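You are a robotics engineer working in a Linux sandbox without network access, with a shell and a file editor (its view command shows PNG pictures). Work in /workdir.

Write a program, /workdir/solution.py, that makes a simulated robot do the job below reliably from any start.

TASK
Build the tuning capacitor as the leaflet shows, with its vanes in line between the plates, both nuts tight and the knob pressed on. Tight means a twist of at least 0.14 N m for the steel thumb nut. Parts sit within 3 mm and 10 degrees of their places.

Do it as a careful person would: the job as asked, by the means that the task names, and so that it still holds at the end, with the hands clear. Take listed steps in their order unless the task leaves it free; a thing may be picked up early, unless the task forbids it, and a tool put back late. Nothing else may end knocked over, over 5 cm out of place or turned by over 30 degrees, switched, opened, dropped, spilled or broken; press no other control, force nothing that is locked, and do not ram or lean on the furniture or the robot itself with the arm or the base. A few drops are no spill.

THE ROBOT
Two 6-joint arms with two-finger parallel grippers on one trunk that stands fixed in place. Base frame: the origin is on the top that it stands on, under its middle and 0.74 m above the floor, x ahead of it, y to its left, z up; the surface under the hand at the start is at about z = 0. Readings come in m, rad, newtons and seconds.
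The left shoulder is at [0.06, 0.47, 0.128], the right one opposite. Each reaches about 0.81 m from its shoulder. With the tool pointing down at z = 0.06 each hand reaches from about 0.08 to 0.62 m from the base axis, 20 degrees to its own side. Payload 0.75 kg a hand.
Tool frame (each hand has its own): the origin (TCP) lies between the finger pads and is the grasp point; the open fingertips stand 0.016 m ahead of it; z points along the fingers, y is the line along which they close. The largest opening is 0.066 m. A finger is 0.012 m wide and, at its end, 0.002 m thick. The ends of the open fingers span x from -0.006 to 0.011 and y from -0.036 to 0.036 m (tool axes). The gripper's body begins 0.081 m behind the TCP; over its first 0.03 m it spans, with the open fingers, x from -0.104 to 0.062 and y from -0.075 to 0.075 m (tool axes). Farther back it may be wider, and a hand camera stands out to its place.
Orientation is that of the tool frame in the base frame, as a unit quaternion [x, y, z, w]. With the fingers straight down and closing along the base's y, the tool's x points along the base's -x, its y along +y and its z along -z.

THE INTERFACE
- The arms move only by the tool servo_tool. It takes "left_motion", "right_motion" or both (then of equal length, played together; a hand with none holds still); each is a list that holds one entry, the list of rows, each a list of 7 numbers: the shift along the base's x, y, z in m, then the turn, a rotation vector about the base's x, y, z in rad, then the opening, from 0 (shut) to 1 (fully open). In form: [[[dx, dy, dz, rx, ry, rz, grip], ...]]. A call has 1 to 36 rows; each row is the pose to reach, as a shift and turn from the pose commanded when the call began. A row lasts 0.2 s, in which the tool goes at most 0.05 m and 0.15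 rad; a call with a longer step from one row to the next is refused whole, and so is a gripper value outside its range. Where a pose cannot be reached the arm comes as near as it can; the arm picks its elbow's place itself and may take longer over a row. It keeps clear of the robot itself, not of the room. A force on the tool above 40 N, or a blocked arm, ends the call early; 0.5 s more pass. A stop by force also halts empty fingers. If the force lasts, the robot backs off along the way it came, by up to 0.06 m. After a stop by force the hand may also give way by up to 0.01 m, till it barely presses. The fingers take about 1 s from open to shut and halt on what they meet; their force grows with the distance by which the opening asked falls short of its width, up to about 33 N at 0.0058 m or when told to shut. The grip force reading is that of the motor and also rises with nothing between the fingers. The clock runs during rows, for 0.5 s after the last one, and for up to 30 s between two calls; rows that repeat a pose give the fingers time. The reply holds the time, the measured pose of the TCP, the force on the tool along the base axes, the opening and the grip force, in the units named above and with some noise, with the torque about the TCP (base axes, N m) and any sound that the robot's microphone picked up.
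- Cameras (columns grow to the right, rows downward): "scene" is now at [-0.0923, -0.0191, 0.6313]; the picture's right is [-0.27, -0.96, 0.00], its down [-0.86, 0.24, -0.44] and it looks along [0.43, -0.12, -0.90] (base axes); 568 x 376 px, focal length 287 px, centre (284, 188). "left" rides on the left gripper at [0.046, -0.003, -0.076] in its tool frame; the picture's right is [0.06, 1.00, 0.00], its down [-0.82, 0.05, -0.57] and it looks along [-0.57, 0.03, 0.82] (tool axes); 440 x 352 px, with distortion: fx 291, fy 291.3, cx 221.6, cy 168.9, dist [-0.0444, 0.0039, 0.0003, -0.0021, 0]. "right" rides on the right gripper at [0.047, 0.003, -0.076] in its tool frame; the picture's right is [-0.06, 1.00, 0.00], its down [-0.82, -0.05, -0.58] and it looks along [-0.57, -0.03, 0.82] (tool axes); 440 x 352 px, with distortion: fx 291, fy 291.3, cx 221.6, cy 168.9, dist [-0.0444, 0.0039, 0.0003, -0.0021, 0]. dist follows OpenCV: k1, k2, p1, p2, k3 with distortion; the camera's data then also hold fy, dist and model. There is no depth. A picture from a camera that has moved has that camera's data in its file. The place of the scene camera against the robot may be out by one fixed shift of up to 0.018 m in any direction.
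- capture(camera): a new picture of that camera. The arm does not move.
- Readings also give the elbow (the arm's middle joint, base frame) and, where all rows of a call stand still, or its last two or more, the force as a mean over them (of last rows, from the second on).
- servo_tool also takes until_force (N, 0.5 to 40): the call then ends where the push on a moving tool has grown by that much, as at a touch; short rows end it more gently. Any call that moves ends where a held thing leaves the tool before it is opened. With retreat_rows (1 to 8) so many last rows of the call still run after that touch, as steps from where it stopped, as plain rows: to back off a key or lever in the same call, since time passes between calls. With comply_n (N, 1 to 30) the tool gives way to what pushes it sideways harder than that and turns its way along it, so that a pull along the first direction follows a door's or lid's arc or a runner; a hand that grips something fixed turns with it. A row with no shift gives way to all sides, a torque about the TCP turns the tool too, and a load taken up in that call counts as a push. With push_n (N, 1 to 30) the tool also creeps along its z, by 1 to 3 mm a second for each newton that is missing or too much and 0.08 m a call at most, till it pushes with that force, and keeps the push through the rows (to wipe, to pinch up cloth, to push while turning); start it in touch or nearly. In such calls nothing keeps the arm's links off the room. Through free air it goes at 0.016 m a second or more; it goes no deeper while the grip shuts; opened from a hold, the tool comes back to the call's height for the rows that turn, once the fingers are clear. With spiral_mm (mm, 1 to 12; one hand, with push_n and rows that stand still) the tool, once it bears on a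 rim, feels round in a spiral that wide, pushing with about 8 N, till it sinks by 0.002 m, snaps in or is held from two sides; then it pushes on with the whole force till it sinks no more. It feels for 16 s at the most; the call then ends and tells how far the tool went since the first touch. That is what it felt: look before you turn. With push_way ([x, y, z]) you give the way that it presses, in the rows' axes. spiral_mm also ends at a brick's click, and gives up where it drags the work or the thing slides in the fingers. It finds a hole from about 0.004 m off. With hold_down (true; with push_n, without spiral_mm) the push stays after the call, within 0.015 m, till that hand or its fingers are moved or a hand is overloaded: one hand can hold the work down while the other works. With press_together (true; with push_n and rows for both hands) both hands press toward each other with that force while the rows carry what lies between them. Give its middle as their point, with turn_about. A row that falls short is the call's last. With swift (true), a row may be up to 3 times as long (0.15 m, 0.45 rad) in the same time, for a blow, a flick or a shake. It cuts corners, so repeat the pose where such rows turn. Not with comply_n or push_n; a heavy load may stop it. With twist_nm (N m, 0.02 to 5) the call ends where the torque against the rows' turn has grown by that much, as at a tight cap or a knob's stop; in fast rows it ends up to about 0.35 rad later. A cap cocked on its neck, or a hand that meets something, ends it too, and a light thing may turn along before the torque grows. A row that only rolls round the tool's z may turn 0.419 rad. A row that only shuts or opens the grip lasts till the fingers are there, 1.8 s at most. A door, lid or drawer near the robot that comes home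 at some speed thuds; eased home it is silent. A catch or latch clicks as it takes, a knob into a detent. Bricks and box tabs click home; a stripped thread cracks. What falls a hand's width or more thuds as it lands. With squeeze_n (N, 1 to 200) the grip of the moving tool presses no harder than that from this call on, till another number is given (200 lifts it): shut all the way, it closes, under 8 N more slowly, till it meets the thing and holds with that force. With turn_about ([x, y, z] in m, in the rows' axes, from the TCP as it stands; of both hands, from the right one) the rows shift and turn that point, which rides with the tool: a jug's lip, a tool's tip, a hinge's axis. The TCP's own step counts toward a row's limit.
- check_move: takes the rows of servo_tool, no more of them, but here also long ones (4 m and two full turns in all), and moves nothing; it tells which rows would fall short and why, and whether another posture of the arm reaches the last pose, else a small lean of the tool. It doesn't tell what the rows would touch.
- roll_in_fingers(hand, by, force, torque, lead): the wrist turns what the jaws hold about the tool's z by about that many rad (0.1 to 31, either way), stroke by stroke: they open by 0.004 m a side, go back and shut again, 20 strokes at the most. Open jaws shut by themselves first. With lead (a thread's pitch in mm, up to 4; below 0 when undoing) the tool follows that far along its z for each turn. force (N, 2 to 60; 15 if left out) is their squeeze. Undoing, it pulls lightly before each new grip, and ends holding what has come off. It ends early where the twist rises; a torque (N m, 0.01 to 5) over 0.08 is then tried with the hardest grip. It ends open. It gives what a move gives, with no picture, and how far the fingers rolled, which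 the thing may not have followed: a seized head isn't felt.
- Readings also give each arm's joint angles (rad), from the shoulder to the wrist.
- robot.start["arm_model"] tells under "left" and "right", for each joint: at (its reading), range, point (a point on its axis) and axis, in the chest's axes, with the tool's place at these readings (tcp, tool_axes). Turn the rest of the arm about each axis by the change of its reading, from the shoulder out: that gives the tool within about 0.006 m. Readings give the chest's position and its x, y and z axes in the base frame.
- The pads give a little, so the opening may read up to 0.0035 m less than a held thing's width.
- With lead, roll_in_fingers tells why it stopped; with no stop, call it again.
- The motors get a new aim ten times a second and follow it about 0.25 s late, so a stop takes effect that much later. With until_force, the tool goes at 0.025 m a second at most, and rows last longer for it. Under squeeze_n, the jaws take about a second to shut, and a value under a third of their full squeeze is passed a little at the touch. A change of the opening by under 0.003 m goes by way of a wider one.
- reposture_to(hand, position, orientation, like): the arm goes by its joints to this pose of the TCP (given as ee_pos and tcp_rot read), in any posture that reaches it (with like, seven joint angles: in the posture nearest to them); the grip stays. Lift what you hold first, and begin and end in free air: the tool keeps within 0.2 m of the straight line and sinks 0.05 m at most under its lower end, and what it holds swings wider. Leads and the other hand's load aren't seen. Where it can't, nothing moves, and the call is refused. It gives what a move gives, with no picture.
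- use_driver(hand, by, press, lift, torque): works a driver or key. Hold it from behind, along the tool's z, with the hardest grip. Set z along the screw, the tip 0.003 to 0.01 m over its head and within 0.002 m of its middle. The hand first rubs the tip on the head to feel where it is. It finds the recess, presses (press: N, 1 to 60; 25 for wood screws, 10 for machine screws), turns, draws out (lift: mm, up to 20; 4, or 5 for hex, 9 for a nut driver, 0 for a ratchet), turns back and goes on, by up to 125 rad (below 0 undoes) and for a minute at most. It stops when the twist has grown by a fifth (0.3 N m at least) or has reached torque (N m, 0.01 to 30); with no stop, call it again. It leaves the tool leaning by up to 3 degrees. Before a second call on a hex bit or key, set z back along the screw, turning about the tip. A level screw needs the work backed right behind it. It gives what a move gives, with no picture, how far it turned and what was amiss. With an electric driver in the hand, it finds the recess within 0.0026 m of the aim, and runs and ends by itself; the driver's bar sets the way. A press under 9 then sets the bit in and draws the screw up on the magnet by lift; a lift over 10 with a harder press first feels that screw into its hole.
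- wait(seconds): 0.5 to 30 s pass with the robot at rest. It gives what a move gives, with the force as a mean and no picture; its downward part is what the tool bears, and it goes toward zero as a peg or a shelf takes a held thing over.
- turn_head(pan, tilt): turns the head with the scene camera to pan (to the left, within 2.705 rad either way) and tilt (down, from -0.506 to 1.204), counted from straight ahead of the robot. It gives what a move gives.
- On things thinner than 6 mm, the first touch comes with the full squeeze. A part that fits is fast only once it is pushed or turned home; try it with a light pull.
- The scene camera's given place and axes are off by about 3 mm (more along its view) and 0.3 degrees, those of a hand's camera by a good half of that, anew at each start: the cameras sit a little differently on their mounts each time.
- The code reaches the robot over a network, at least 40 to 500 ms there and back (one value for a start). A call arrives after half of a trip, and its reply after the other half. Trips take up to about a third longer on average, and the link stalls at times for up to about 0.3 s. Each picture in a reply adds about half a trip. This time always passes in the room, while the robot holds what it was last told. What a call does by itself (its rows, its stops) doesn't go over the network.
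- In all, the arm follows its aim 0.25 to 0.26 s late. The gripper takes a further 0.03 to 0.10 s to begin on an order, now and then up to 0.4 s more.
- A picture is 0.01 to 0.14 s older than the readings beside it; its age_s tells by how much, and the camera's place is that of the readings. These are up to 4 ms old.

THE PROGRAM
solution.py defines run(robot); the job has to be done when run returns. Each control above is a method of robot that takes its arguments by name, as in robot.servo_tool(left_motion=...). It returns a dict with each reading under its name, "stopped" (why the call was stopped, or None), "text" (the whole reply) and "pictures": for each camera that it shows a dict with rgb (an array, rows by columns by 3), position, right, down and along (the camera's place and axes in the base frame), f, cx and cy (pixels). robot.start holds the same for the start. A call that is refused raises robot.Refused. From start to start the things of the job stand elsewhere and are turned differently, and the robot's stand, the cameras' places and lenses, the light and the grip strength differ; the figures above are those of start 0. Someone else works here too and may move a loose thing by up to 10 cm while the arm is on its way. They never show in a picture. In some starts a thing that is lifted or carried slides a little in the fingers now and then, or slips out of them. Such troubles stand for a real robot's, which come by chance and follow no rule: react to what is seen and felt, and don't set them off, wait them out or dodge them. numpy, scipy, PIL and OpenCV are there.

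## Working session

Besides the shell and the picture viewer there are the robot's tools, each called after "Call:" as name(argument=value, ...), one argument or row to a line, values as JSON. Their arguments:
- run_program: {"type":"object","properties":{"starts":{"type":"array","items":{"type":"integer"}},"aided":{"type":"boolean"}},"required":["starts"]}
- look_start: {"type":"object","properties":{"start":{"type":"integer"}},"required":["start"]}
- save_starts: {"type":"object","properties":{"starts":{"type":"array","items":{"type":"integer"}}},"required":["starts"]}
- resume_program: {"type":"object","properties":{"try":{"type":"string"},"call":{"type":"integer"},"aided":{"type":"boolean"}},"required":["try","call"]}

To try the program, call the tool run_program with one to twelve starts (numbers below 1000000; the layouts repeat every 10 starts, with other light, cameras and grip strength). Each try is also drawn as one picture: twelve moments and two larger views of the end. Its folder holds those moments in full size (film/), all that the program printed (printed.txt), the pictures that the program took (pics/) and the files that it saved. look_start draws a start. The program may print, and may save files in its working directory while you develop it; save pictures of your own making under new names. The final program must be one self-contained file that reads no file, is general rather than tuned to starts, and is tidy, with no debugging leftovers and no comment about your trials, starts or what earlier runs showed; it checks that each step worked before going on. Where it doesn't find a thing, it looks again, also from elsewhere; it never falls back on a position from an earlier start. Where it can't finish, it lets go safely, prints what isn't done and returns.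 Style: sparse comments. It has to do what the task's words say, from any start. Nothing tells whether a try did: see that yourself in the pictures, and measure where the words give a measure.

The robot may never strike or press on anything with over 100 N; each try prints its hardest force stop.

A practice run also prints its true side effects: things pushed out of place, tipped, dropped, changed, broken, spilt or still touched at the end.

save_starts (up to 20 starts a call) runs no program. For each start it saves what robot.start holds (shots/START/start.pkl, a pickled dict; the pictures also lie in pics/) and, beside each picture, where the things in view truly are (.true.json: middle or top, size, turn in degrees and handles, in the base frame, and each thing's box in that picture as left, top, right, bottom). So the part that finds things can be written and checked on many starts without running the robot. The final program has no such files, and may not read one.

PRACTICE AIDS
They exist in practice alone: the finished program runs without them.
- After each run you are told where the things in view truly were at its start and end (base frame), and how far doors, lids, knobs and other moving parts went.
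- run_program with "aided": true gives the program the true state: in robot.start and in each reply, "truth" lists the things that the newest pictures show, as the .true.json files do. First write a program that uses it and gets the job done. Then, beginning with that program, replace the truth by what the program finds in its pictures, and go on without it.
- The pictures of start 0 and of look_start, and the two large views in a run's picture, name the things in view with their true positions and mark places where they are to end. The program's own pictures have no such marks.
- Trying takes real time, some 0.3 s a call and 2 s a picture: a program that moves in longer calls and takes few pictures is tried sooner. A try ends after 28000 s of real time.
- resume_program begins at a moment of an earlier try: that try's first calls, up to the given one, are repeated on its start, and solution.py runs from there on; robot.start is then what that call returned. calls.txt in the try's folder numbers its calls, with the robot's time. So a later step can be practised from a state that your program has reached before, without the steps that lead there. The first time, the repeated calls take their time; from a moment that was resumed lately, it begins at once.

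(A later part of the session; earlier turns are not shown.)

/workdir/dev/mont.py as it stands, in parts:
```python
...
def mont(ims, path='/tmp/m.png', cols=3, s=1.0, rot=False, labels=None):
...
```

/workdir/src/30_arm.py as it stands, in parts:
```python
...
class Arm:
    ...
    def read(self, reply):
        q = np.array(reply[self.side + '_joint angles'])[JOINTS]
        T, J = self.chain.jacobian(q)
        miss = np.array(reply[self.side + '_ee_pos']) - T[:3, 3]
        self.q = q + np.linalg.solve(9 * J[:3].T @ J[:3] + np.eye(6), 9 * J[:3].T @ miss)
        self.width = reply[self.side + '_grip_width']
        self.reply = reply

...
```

```bash
cd /workdir && cat src/30_arm.py src/40_parts.py src/50_world.py dev/hooks.py dev/exp2.py dev/tools.py dev/mont.py dev/build.py
```

```text
# ---------------------------------------------------------------- arms

JOINTS = [0, 1, 3, 4, 5, 6]
FRICTION = np.array([2.7, 17.0, 8.5, 2.6, 4.0, 3.2]) * 1e-3
FULL_OPEN = 0.066


class Chain:
    """Kinematics of one arm as its motors read it."""

    def __init__(self, model, chest):
        self.q0 = np.array(model['at'])[JOINTS]
        self.limits = np.array(model['range'])[JOINTS]
        self.points = act(chest, np.array(model['point'])[JOINTS])
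        self.axes = unit(np.array(model['axis'])[JOINTS]) @ chest[:3, :3].T
        self.tip = chest @ pose(Rotation.from_matrix(np.array(model['tool_axes']).T).as_matrix(), model['tcp'])

    def links(self, q):
        R, t, axes, points = np.eye(3), np.zeros(3), [], []
        for axis, point, angle in zip(self.axes, self.points, q - self.q0):
            axes.append(R @ axis)
            points.append(R @ point + t)
            E = turn(axis * angle)
            R, t = R @ E, t + R @ (point - E @ point)
        return pose(R, t) @ self.tip, np.array(axes), np.array(points)

    def forward(self, q):
        return self.links(q)[0]

    def jacobian(self, q):
        T, axes, points = self.links(q)
        return T, np.vstack([np.cross(axes, T[:3, 3] - points).T, axes.T])

    def inverse(self, goal, q):
        q = np.array(q, float)
        for _ in range(30):
            T, J = self.jacobian(q)
            miss = gap(T, goal)
            if np.abs(miss).max() < 1e-5:
                return q
            step = np.linalg.solve(J.T @ J + 1e-6 * np.eye(6), J.T @ miss)
            q += step * min(1, 0.5 / np.abs(step).max())
        return None


class Arm:
    """One arm: its calibration, its camera, and moves that make up for the joints' friction."""

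    def __init__(self, robot, side):
        self.robot, self.side = robot, side
        start = robot.start
        self.chain = Chain(start['arm_model'][side], pose(np.array(start['chest axes']).T, start['chest position']))
        self.shoulder = self.chain.points[1]
        self.read(start)
        self.aim = self.q.copy()
        self.grip = 1.0
        self.nominal = inv(self.chain.tip) @ View(start['pictures'][side]).T
        self.mount, self.looks = self.nominal, 0
        self.hand = inv(self.nominal)
        self.errors = np.zeros(15)

    def read(self, reply):
        q = np.array(reply[self.side + '_joint angles'])[JOINTS]
        T, J = self.chain.jacobian(q)
        miss = np.array(reply[self.side + '_ee_pos']) - T[:3, 3]
        self.q = q + np.linalg.solve(9 * J[:3].T @ J[:3] + np.eye(6), 9 * J[:3].T @ miss)
        self.width = reply[self.side + '_grip_width']
        self.reply = reply

    def bend(self, q, errors):
        """Joint offsets and sag under the arm's weight."""
        lever = self.chain.jacobian(q)[1][2]
        return errors[:6] + np.array([0, errors[6], errors[7], 0, errors[8], 0]) * lever

    def camera(self, q=None, errors=None):
        q, errors = self.q if q is None else q, self.errors if errors is None else errors
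        return self.chain.forward(q + self.bend(q, errors)) @ exp6(errors[9:]) @ self.mount

    def tool(self, q=None):
        return self.camera(q) @ self.hand

    def joints(self, tool, near=None):
        """Readings at which the tool truly has this pose, or None."""
        flange = tool @ inv(exp6(self.errors[9:]) @ self.mount @ self.hand)
        if near is None:
            away = tool[:3, 3] - self.shoulder
            heading = np.arctan2(away[1], away[0]) * np.sign(self.chain.axes[0, 2])
            roll = (np.arctan2(away[1], away[0]) - yaw_of(tool @ DOWN)) * np.sign(self.chain.axes[0, 2])
            seed = [heading, 0.3, 1.6, 0, 1.3, wrap(roll)]
        q = self.chain.inverse(flange, seed if near is None else near)
        if q is None:
            return None
        q = q - self.bend(q - self.errors[:6], self.errors)
        if near is None:
            q[5] = wrap(q[5])
        low, high = self.chain.limits.T
        return q if np.all((q > low + 0.05) & (q < high - 0.05)) and q[2] > 0.35 else None

    def follow(self, path, grip=None, rest=0, contact=False, **options):
        """Plays a path of joint readings, each aim set beyond its joint's friction."""
        self.grip = self.grip if grip is None else grip
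        lead, last, aims = self.aim - self.q, self.q, []
        for q in path:
            moving = np.abs(q - last) > 4e-4
            lead = np.where(moving, np.sign(q - last) * FRICTION, lead)
            if not aims:
                aims.append(self.q + lead)
            last = np.where(moving, q, last)
            aims.append(last + lead)
        aims = (aims or [self.aim]) + (aims or [self.aim])[-1:] * rest
        before = self.q
        for first in range(0, len(aims), 36):
            origin = self.chain.forward(self.aim)
            rows = [[*gap(origin, self.chain.forward(aim)).tolist(), float(self.grip)]
                    for aim in aims[first:first + 36]]
            self.read(self.robot.servo_tool(**{self.side + '_motion': [rows]}, **options))
            self.aim = aims[first:first + 36][-1]
            if self.reply['stopped']:
                self.aim = self.q.copy()
                return False
        if not contact and len(path):
            moved = (np.abs(self.q - before) > 1.5e-3) & (np.abs(path[-1] - before) > 1.5e-3)
            self.aim = self.q + np.where(moved, lead, np.clip(self.aim - self.q, -FRICTION, FRICTION))
        return True

    def line(self, goal, speed=0.2, start=None):
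        """Joint path along which the tool goes straight to the goal and eases in."""
        start = self.q if start is None else start
        here = self.tool(start)
        way = gap(here, goal)
        end = self.joints(goal, start if np.linalg.norm(way[3:]) < 0.5 and np.linalg.norm(way[:3]) < 0.1 else None)
        if end is None:
            raise Trouble(f'the {self.side} arm cannot reach {goal[:3, 3].round(3)}')
        rows = max(np.linalg.norm(way[:3]) / min(0.032, 0.2 * speed), np.linalg.norm(way[3:]) / 0.11,
                   np.abs(end - start).max() / 0.11)
        steps = np.r_[0.5, np.ones(int(rows)), 0.5, 0.25] if rows > 0.6 else np.array([0.7, 0.3])
        path = []
        for t in np.cumsum(steps) / steps.sum():
            guess = start + t * (end - start)
            q = self.joints(pose(self.tool(guess)[:3, :3], here[:3, 3] + t * way[:3]), guess)
            path.append(guess if q is None else q)
        return path

    def move(self, *goals, speed=0.2, **options):
        path = []
        for goal in goals:
            path += self.line(goal, speed, path[-1] if path else None)
        return self.follow(path, **options)

    def settle(self, goal, within=0.4 * MM, tries=4, point=(0, 0, 0.01), **options):
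        """Repeats a move until a point of the tool is where the goal has it."""
        for _ in range(tries):
            miss = self.miss(goal, point)
            if np.linalg.norm(miss * [1, 1, 0.5]) < within and np.linalg.norm(gap(self.tool(), goal)[3:]) < 0.4 * DEG:
                break
            self.move(goal, speed=0.06, **options)
        return self.miss(goal, point)

    def miss(self, goal, point=(0, 0, 0.01)):
        return act(self.tool(), point) - act(goal, point)

    def jaws(self, width, rest=0, **options):
        self.follow([], grip=float(np.clip(width / FULL_OPEN, 0, 1)), rest=rest, **options)

    def look(self):
        view = View(self.robot.capture(camera=self.side)['pictures'][self.side])
        view.arm, view.width = self, self.width
        self.looks += 1
        change = log6(inv(self.nominal) @ inv(self.chain.forward(self.q)) @ view.T)
        if np.abs(change).max() < 4e-3:
            self.nominal = self.nominal @ exp6(change / self.looks)
        q = self.chain.inverse(view.T @ inv(self.nominal), self.q)
        view.q = self.q = self.q if q is None else q
        view.T = self.camera(view.q)
        for hull in Fingers(self.width).hulls():
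            view.hide(act(self.hand, hull), 3)
        return view

    def find_fingers(self, view):
        view.free[:] = 1
        view.maps = None
        found = search(view, Fingers(view.width), inv(self.nominal), spread(2, 2.5, 0.15, 0.15), 16)
        for hull in Fingers(view.width).hulls():
            view.hide(act(found.T, hull), 3)
        if found.score > 0.5:
            self.hand, self.mount = found.T, inv(found.T)
        return found.score > 0.5


# ---------------------------------------------------------------- the parts (sizes in mm, z from the underside)

BOARD = 9 * MM
POSTS = [(11, 56), (11, -56)]
BUSH = (-17, 0)
FOOT_BODY = [Solid(box(55, 85), 0, 14, use='tc', step=4), Solid((*BUSH, 11.8), 14, 27.8, [(*BUSH, 4.4)], step=2)]
FOOT_BODY += [Solid((*p, 8.4), 14, 27.9, step=2) for p in POSTS]
RODS = [Solid((*p, 2.85), 28, 113.6, use='s', step=3) for p in POSTS]
RODS += [Solid((*p, 2.0), 113.6, 114.6, use='t') for p in POSTS]
FOOT = Model(FOOT_BODY + RODS)


# ---------------------------------------------------------------- calibration

class Calibration:
    """A Kalman filter over both arms' errors and the foot's pose, fed by pictures of the foot."""
    ARM = np.r_[0.02, 0.015, 0.015, 0.04, 0.03, 0.035, 0.02, 0.02, 0.1, [0.8 * MM] * 3, [0.003] * 3]
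    LOCAL = spread(0.1, 0.12, 0.04, 0.03)

    def __init__(self, arms, foot):
        self.arms, self.foot = arms, foot
        self.restart()

    def block(self, arm):
        first = 15 * self.arms.index(arm)
        return slice(first, first + 15)

    def restart(self):
        self.P = np.zeros((36, 36))
        self.P[30:, 30:] = spread(12, 1.5, 0.08, 2)
        for arm in self.arms:
            information = np.diag(self.ARM ** -2.0)
            for q in ([1.2, 0.3, 1.6, 0, 1.3, 0], [0.6, 0.1, 1.8, 0, 1.3, 0]):
                J = self.slope(lambda e: (arm.camera(np.array(q), e) @ arm.hand)[:3, 3], arm.errors)
                information += J.T @ J / (5 * MM) ** 2
            self.P[self.block(arm), self.block(arm)] = np.linalg.inv(information)

    @staticmethod
    def slope(function, x):
        here = function(x)
        return np.stack([(function(x + d) - here) / 1e-5 for d in 1e-5 * np.eye(len(x))], 1)

    def predict(self, view, T):
        """A thing's pose in a hand camera's axes, and how the arm's errors change it."""
        seen = inv(view.arm.camera(view.q)) @ T
        back = inv(seen)
        return seen, self.slope(lambda e: log6(back @ inv(view.arm.camera(view.q, e)) @ T), view.arm.errors)

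    def doubt(self, view, T):
        seen, J = self.predict(view, T)
        block = self.block(view.arm)
        return seen, J @ self.P[block, block] @ J.T + self.LOCAL

    def loosen(self, xy, yaw):
        self.P[30:, 30:] += spread(xy, 0, 0, yaw)

    def update(self, view, model, reach=6, least=0.45):
        prior, slope = self.predict(view, self.foot)
        J = np.zeros((6, 36))
        J[:, self.block(view.arm)], J[:, 30:] = slope, np.eye(6)
        S = J @ self.P @ J.T + self.LOCAL
        start = search(view, model.rough, prior, S, reach).T if reach > 10 else None
        found = search(view, model, prior, S, 6, [np.eye(4)] if start is None else [inv(prior) @ start])
        found.good = found.score > least and found.count > 30 and found.cost < 60
        if found.good:
            gain = self.P @ J.T @ np.linalg.inv(S)
            step = gain @ log6(inv(prior) @ found.T)
            self.P -= gain @ (S - found.cov) @ gain.T
            for arm in self.arms:
                arm.errors = arm.errors + step[self.block(arm)]
            self.foot = self.foot @ exp6(step[30:])
            block = self.block(view.arm)
            self.P[block, block] += np.diag((0.003 * self.ARM) ** 2)
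        view.T = view.arm.camera(view.q)
        return found


FOOT.rough = Model(FOOT_BODY)
import pickle, time, sys
DEV = dict(views=[], moves=[], fits=[], T0=time.time(), calls=0)
def _wrap_robot(robot):
    class W:
        Refused = robot.Refused
        start = robot.start
        def __getattr__(self, name):
            f = getattr(robot, name)
            def g(**kw):
                DEV['calls'] += 1
                r = f(**kw)
                DEV['t'] = r.get('t', DEV.get('t'))
                DEV['last'] = r
                if r.get('stopped') or 'sound' in r['text'] or 'heard' in r['text']:
                    print('   !! call', DEV['calls'], name, r.get('stopped'), [l for l in r['text'].split('\n') if 'sound' in l or 'heard' in l])
                return r
            return g
    return W()
_look = Arm.look
def look(self):
    v = _look(self)
    v.id = len(DEV['views'])
    DEV['views'].append(dict(png=cv2.imencode('.png', v.rgb)[1], f=v.f, c=v.c, dist=v.dist, q=v.q, T=v.T, side=self.side, width=v.width, hand=self.hand, call=DEV['calls'], tag=DEV.get('tag')))
    return v
Arm.look = look
_follow = Arm.follow
def follow(self, path, *a, **kw):
    q0, aim0 = self.q, self.aim
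    r = _follow(self, path, *a, **kw)
    if len(path):
        DEV['moves'].append(dict(side=self.side, q0=q0, aim0=aim0, path=np.array(path), q=self.q, aim=self.aim, miss=gap(self.tool(path[-1]), self.tool()), F=self.reply[self.side + '_wrist_force'], call=DEV['calls'], tag=DEV.get('tag')))
    return r
Arm.follow = follow
def dump(**extra):
    DEV.update(extra); DEV.pop('last', None)
    pickle.dump(DEV, open('log.pkl', 'wb'))
np.set_printoptions(precision=2, suppress=True, linewidth=190)
def run(robot):
    robot = _wrap_robot(robot)
    try: go(robot)
    finally: dump()
def P(x, y, z, yaw=0.0, tilt=0.0): return shift(x, y, z) @ spin(yaw) @ pitch(-tilt) @ DOWN
def go(robot):
    L, R = arms = [Arm(robot, 'left'), Arm(robot, 'right')]
    for a in arms:
        v = View(robot.start['pictures'][a.side]); v.width = a.width; print(a.find_fingers(v))
    cal = Calibration(arms, shift(.191, -.064, BOARD))
    L.move(P(.25, .3, .22)); R.move(P(.25, -.25, .22))
    def at(a, c, yaw, back, z, tilt=0.0):
        a.move(P(c[0] - back * np.cos(yaw), c[1] - back * np.sin(yaw), z, yaw, tilt)); return a.look()
    c = (.195, -.064); views = []
    def calib(a, poses):
        for k, p in enumerate(poses):
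            DEV['tag'] = 'cal'; v = at(a, c, *p); f = cal.update(v, FOOT, 40 if k < 3 else 12); views.append(v)
            print(a.side, 'cal', round(f.score, 2), f.count, round(f.cost, 1), a.errors[:9] * 1e3, log6(cal.foot) * 1e3)
    calib(R, [(0.6, .04, .2), (-.3, .06, .17), (1.57, .07, .16), (2.8, .07, .17), (1.57, .13, .14, .3)])
    R.move(P(.19, -.2, .19, 1.0)); R.move(P(.2, -.3, .2))
    calib(L, [(-1.2, .09, .19), (-.2, .06, .16), (-2.6, .08, .16), (-1.57, .14, .13, .3), (-1.57, .04, .16)])
    cal.restart()
    for v in views:
        f = cal.update(v, FOOT); print('re', round(f.score, 2), round(f.cost, 1), end='; ')
    print(L.errors * 1e3, R.errors * 1e3, log6(cal.foot) * 1e3, sep='\n')
    DEV['tag'] = 'ctl'
    rng = np.random.default_rng(0)
    for k in range(8):
        g = P(.2 + rng.normal() * .01, -.03 + rng.normal() * .01, .16, -1.57)
        out = []
        for i in range(3):
            L.move(g, speed=.1, rest=k % 2); out.append(L.miss(g) * 1e3)
        print('L', *out)
    DEV['tag'] = 'plate'
    L.move(P(.2, .1, .18, -1.57))
    for p in [(-1.57, .05, .1), (-1.57, .04, .06), (-.8, .03, .1), (0, .02, .1), (0, .05, .08, .5), (-3.0, .02, .1)]: at(L, (.179, .144), *p)
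    DEV['tag'] = 'side'
    L.move(P(.25, .15, .2, -1.57)); L.move(P(.25, .05, .22, -1.57, .9))
    R.move(P(.25, -.15, .2, 0)); L.look(); R.move(P(.25, -.15, .2, 1.57)); L.look(); R.jaws(.014); L.look(); R.move(P(.25, -.15, .2, 0)); L.look(); R.jaws(.066)
    DEV['tag'] = 'shaft'
    L.move(P(.25, .25, .22, -1.57))
    for p in [(0, .02, .17), (0, .05, .13), (.7, .06, .13), (1.57, .06, .13), (1.57, .07, .09, .4), (.8, .07, .06, .3)]: at(R, (.329, -.192), *p)
    DEV['tag'] = 'vane'
    R.move(P(.22, -.27, .13, .8))
    for p in [(0, .01, .06), (-.8, .01, .06), (1.57, .01, .06), (2.6, .01, .06), (1.57, .03, .05, .5), (3.1, .0, .05)]: at(R, (.19, -.302), *p)
    DEV['tag'] = 'sleeve'
    for p in [(1.57, .0, .07), (1.57, .0, .035), (.5, 0, .035), (.5, .01, .04, .6)]: at(R, (.197, -.206), *p)
    DEV['tag'] = 'end'
    R.move(P(.2, -.21, .18, 1.0)); R.move(P(.31, -.11, .18, 1.57))
    for p in [(1.57, .05, .1), (1.57, .05, .06), (.6, .02, .09), (0, .01, .08), (2.6, .02, .1)]: at(R, (.322, -.064), *p)
    DEV['tag'] = 'nut'
    R.move(P(.31, -.11, .18, 1.57)); R.move(P(.1, -.12, .18, 1.57))
    for p in [(1.57, .0, .06), (2.2, .0, .06), (1.57, .02, .06, .5)]: at(R, (.095, -.119), *p)
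    for p in [(1.57, .0, .06), (1.9, .0, .045), (1.57, .02, .06, .5)]: at(R, (.095, -.054), *p)
    R.move(P(.1, -.12, .18, 1.57))
    DEV['tag'] = 'ctl'
    for k in range(8):
        g = P(.2 + rng.normal() * .01, -.1 + rng.normal() * .01, .16, 1.0)
        out = []
        for i in range(3):
            R.move(g, speed=.1, rest=k % 2); out.append(R.miss(g) * 1e3)
        print('R', *out)
    print(robot.check_move(right_motion=[[[-.15, .1, -.1, 0, 0, 0, 1]]])['text'])
import sys,pickle,glob,os; sys.path.insert(0,'/workdir/dev')
exec(''.join(open(f).read() for f in sorted(glob.glob('/workdir/src/*.py'))))
from mont import mont
np.set_printoptions(precision=2,suppress=True,linewidth=190)
def draw(v,model,T,s=2,im=None,col=(255,0,255)):
    if im is None:
        im=(255*(v.rgb/255.)**0.75).astype(np.uint8)
        im=cv2.resize(im,None,fx=s,fy=s,interpolation=cv2.INTER_CUBIC)
    E=shown_edges(model,T); uv,n,ok=across(v,T,E)
    for p in uv[ok]: cv2.circle(im,tuple(int(x) for x in np.rint((p+0.5)*s-0.5)),1 if s>2 else 0,col,-1)
    return im
import cv2, numpy as np
def mont(ims, path='/tmp/m.png', cols=3, s=1.0, rot=False, labels=None):
    out=[]
    for i,im in enumerate(ims):
        im=np.ascontiguousarray(im[::-1,::-1] if rot else im)
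        if s!=1: im=cv2.resize(im,None,fx=s,fy=s,interpolation=cv2.INTER_CUBIC if s>1 else cv2.INTER_AREA)
        im=im.copy()
        cv2.putText(im,str(labels[i] if labels else i),(3,14),0,0.45,(255,255,0),1,cv2.LINE_AA)
        out.append(im)
    H=max(o.shape[0] for o in out); W=max(o.shape[1] for o in out)
    out=[np.pad(o,((0,H-o.shape[0]),(0,W-o.shape[1]),(0,0))) for o in out]
    while len(out)%cols: out.append(np.zeros_like(out[0]))
    cv2.imwrite(path,np.vstack([np.hstack(out[i:i+cols]) for i in range(0,len(out),cols)])[:,:,::-1])
import sys,glob
src=''.join(open(f).read() for f in sorted(glob.glob('/workdir/src/*.py')))
open('/workdir/dev/lib.py','w').write(src)
open('/workdir/solution.py','w').write(src+''.join('\n\n'+open(f).read() for f in sys.argv[1:]))
```

View /workdir/start0/pics/000_scene.png

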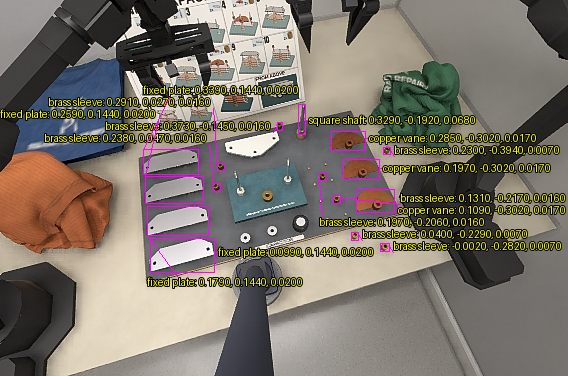

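```bash
cd /workdir && cat runs/005_start0/printed.txt | head -70; ls runs/005_start0 runs/005_start0/pics | head -30; cat shots/0/pics/*scene*.true.json | head -c 3000
```

```text
True
True
right cal 0.88 408 0.3 [-4.42 -1.41  0.67 11.88 -3.43 -4.39  1.   -0.15  0.48] [191.8  -63.91   8.94  -0.03  -0.02  -3.95]
right cal 0.83 396 0.6 [ -5.22  -1.97   0.01  11.71  -4.31 -11.47  -3.14   0.29   1.23] [192.07 -62.96   8.9    0.01   0.07   1.82]
right cal 0.91 447 5.5 [-5.51  3.57  2.65 10.03 -8.99 -5.38  0.38  7.79 58.58] [192.7  -61.67   7.69   0.46  -0.62  -4.59]
right cal 0.9 410 2.0 [ -6.08  -0.79   9.01  10.97 -11.61  -5.07   0.43   5.68  45.28] [192.23 -63.15   7.41   0.58  -0.37  -5.53]
right cal 0.87 424 2.0 [ -5.97  -1.32   9.92  10.5   -9.57  -8.14  -0.99  13.83 -18.14] [192.33 -63.28   7.52   0.44  -0.47  -2.32]
left cal 0.87 441 10.9 [ -0.85  -7.89  11.63  30.73 -46.2   -4.71   6.35  -5.01   2.89] [196.46 -64.52   7.86   0.75  -0.5  -13.08]
left cal 0.91 418 3.8 [ -1.63 -12.77  12.64  31.33 -50.28  -7.01  -2.99  -4.02   6.2 ] [197.28 -65.15   8.14   0.98  -0.41 -14.92]
left cal 0.91 414 5.5 [ -4.95  -7.93   5.13  29.23 -46.02 -15.54  -3.26   6.22  96.45] [199.14 -66.08   8.65   1.51  -0.95 -19.85]
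left cal 0.84 441 9.4 [ -4.63  -3.16   3.27  30.93 -46.04 -10.52   2.09   3.43  67.24] [198.38 -66.62   8.53   1.25  -0.27 -14.62]
left cal 0.89 410 5.0 [ -3.15  -3.71   3.72  31.   -45.61  -6.11   1.74   5.7   58.14] [197.71 -66.78   8.72   1.33  -0.22 -11.75]
re 0.87 0.0; re 0.83 0.8; re 0.92 2.9; re 0.9 1.1; re 0.87 1.8; re 0.87 0.3; re 0.91 2.1; re 0.9 0.4; re 0.85 9.0; re 0.88 3.9; [ -3.12  -2.62   2.36  31.18 -45.42  -5.8    1.28   6.19  43.66   0.43  -0.11  -0.37   1.15   2.23   0.1 ]
[-22.09 -15.    20.46  11.67 -12.54 -15.78 -17.17  18.3    6.95   0.45  -0.15  -1.13  -2.99   0.32  -0.06]
[197.72 -67.11   8.59   2.07  -0.03 -11.15]
L [-0.23 -0.02  0.54] [0.62 0.25 0.69] [0.38 0.23 0.84]
L [ 0.29 -0.3  -2.19] [ 1.31  0.65 -3.35] [-0.86 -0.59 -0.19]
L [1.   0.26 1.47] [-0.07  0.1   1.54] [0.42 0.09 1.06]
L [-1.04  1.69 -4.96] [ 2.48 -1.77  3.67] [ 0.85 -0.75 -0.88]
L [-0.07  1.14  0.6 ] [-1.36  0.23  0.35] [ 0.1  -0.93  0.04]
L [-0.57 -1.29 -2.42] [ 0.65  1.18 -0.84] [ 1.28 -1.19  1.06]
L [-0.6   1.25 -0.37] [ 0.05 -0.25  3.12] [ 1.23 -0.98 -0.14]
L [2.1  0.85 0.18] [-0.51  0.17  0.34] [-1.6 -0.9 -1. ]
R [-0.83  0.59 -0.1 ] [ 0.73 -0.49  1.34] [ 0.52 -0.71  1.51]
R [-0.13  0.78 -0.33] [ 1.03 -0.52 -0.79] [0.42 0.3  2.53]
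R [-0.06 -0.47 -2.97] [-0.75  0.86  0.2 ] [-0.38 -2.52  0.59]
R [-1.1  -0.15  2.03] [ 0.93 -0.95 -1.02] [ 0.34  0.34 -0.4 ]
R [-3.15  0.27 -0.35] [ 2.09  0.88 -0.04] [-0.69 -0.85 -0.  ]
R [1.95 0.35 0.76] [-0.32 -1.63 -0.21] [-0.59  0.81 -1.05]
R [ 0.31 -0.03  1.13] [-0.16  0.26  1.  ] [-0.03 -0.35 -1.41]
R [0.24 0.2  1.01] [-0.43  0.89  0.3 ] [1.38 0.13 0.46]
right hand would fall short: row 1 (row 1: the arm would meet the robot's body; short by 0.051 m and 0.0 rad; no clear posture reaches the last pose from here)
runs/005_start0:
calls.txt
film
film.png
log.pkl
pics
printed.txt
solution.py

runs/005_start0/pics:
000_left.json
000_left.png
000_right.json
000_right.png
000_scene.json
000_scene.png
005_right.json
005_right.png
008_right.json
008_right.png
011_right.json
011_right.png
013_right.json
013_right.png
016_right.json
016_right.png
021_left.json
021_left.png
024_left.json
024_left.png
{"time_s": 0.0, "things": [{"name": "square shaft", "centre": [0.329, -0.192, 0.068], "size": [0.017, 0.017, 0.118], "yaw": -90.0, "tilt": 0, "foot_top_z": [0.009, 0.127], "box": [298, 104, 305, 134]}, {"name": "fixed plate", "centre": [0.099, 0.144, 0.02], "size": [0.132, 0.043, 0.002], "yaw": -90.0, "tilt": 0, "foot_top_z": [0.019, 0.021], "box": [150, 238, 214, 272]}, {"name": "brass sleeve", "centre": [0.373, -0.145, 0.016], "size": [0.014, 0.014, 0.014], "yaw": 88.0, "tilt": 0, "foot_top_z": [0.009, 0.023], "box": [277, 122, 282, 130]}, {"name": "brass sleeve", "centre": [0.197, -0.206, 0.016], "size": [0.014, 0.014, 0.014], "yaw": 6.0, "tilt": 0, "foot_top_z": [0.009, 0.023], "box": [319, 173, 326, 180]}, {"name": "fixed plate", "centre": [0.179, 0.144, 0.02], "size": [0.132, 0.043, 0.002], "yaw": -90.0, "tilt": 0, "foot_top_z": [0.019, 0.021], "box": [147, 206, 208, 235]},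 {"name": "brass sleeve", "centre": [0.238, 0.047, 0.016], "size": [0.014, 0.014, 0.014], "yaw": -110.0, "tilt": 0, "foot_top_z": [0.009, 0.023], "box": [213, 183, 220, 191]}, {"name": "brass sleeve", "centre": [0.04, -0.229, 0.007], "size": [0.014, 0.014, 0.014], "yaw": -177.0, "tilt": 0, "foot_top_z": [0.0, 0.014], "box": [351, 232, 358, 240]}, {"name": "fixed plate", "centre": [0.259, 0.144, 0.02], "size": [0.132, 0.043, 0.002], "yaw": -90.0, "tilt": 0, "foot_top_z": [0.019, 0.021], "box": [145, 176, 203, 203]}, {"name": "brass sleeve", "centre": [0.291, 0.027, 0.016], "size": [0.014, 0.014, 0.014], "yaw": 149.0, "tilt": 0, "foot_top_z": [0.009, 0.023], "box": [217, 163, 224, 170]}, {"name": "brass sleeve", "centre": [0.131, -0.217, 0.016], "size": [0.014, 0.014, 0.014], "yaw": -119.0, "tilt": 0, "foot_top_z": [0.009, 0.023], "box": [333, 195, 340, 203]}, {"name": "fixed plate", "centre": [0.339, 0.144, 0.02], "size": [0.132, 0.043, 0.002], "yaw": -90.0, "tilt": 0, "foot_top_z": [0.019, 0.021], "box": [143, 149, 198, 174]}, {"name": "brass sleeve", "centre": [0.23, -0.394, 0.007], "size": [0.014, 0.014, 0.014], "yaw": -46.0, "tilt": 0, "foot_top_z": [0.0, 0.014], "box": [383, 147, 390, 154]}, {"name": "brass sleeve", "centre": [-0.002, -0.282, 0.007], "size": [0.014, 0.014, 0.014], "yaw": -113.0, "tilt": 0, "foot_top_z": [0.0, 0.014], "box": [380, 243, 389, 251]}, {"name": "copper vane", "centre": [0.109, -0.302, 0.017], "size": [0.091, 0.056, 0.016], "yaw": -90.0, "tilt": 0, "foot_top_z": [0.009, 0.025], "box": [356, 189, 394, 212]}, {"name": "copper vane", "centre": [0.197, -0.302, 0.017], "size": [0.091, 0.056, 0.016], "yaw": -90.0, "tilt": 0, "foot_top_z": [0.009, 0.025], "box": [343, 159, 379, 179]}, {"name": "copper vane", "centre": [0.285, -0.302, 0.017], "size":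 [0.091, 0.056, 0.016], "yaw": -90.0, "tilt": 0, "foot_top_z": [0.009, 0.025], "box": [331, 131, 365, 150]}]}
```

```bash
cd /workdir && cat > /tmp/a.py <<'E'
exec(open('/workdir/dev/tools.py').read())
D=pickle.load(open('runs/005_start0/log.pkl','rb'))
for i,v in enumerate(D['views']): print(i,v['tag'],v['side'],end=' | ')
def ims(tag): return [cv2.imdecode(v['png'],1) for v in D['views'] if v['tag']==tag]
mont(ims('plate'),'/tmp/m1.png',3,1.2)
mont(ims('side'),'/tmp/m2.png',2,1.5)
mont(ims('shaft'),'/tmp/m3.png',3,1.2)
mont(ims('vane'),'/tmp/m4.png',3,1.2)
mont(ims('sleeve')+ims('end'),'/tmp/m5.png',3,1.2)
mont(ims('nut'),'/tmp/m6.png',3,1.2)
E
python3 /tmp/a.py
```

```text
0 cal right | 1 cal right | 2 cal right | 3 cal right | 4 cal right | 5 cal left | 6 cal left | 7 cal left | 8 cal left | 9 cal left | 10 plate left | 11 plate left | 12 plate left | 13 plate left | 14 plate left | 15 plate left | 16 side left | 17 side left | 18 side left | 19 side left | 20 shaft right | 21 shaft right | 22 shaft right | 23 shaft right | 24 shaft right | 25 shaft right | 26 vane right | 27 vane right | 28 vane right | 29 vane right | 30 vane right | 31 vane right | 32 sleeve right | 33 sleeve right | 34 sleeve right | 35 sleeve right | 36 end right | 37 end right | 38 end right | 39 end right | 40 end right | 41 nut right | 42 nut right | 43 nut right | 44 nut right | 45 nut right | 46 nut right | 
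```

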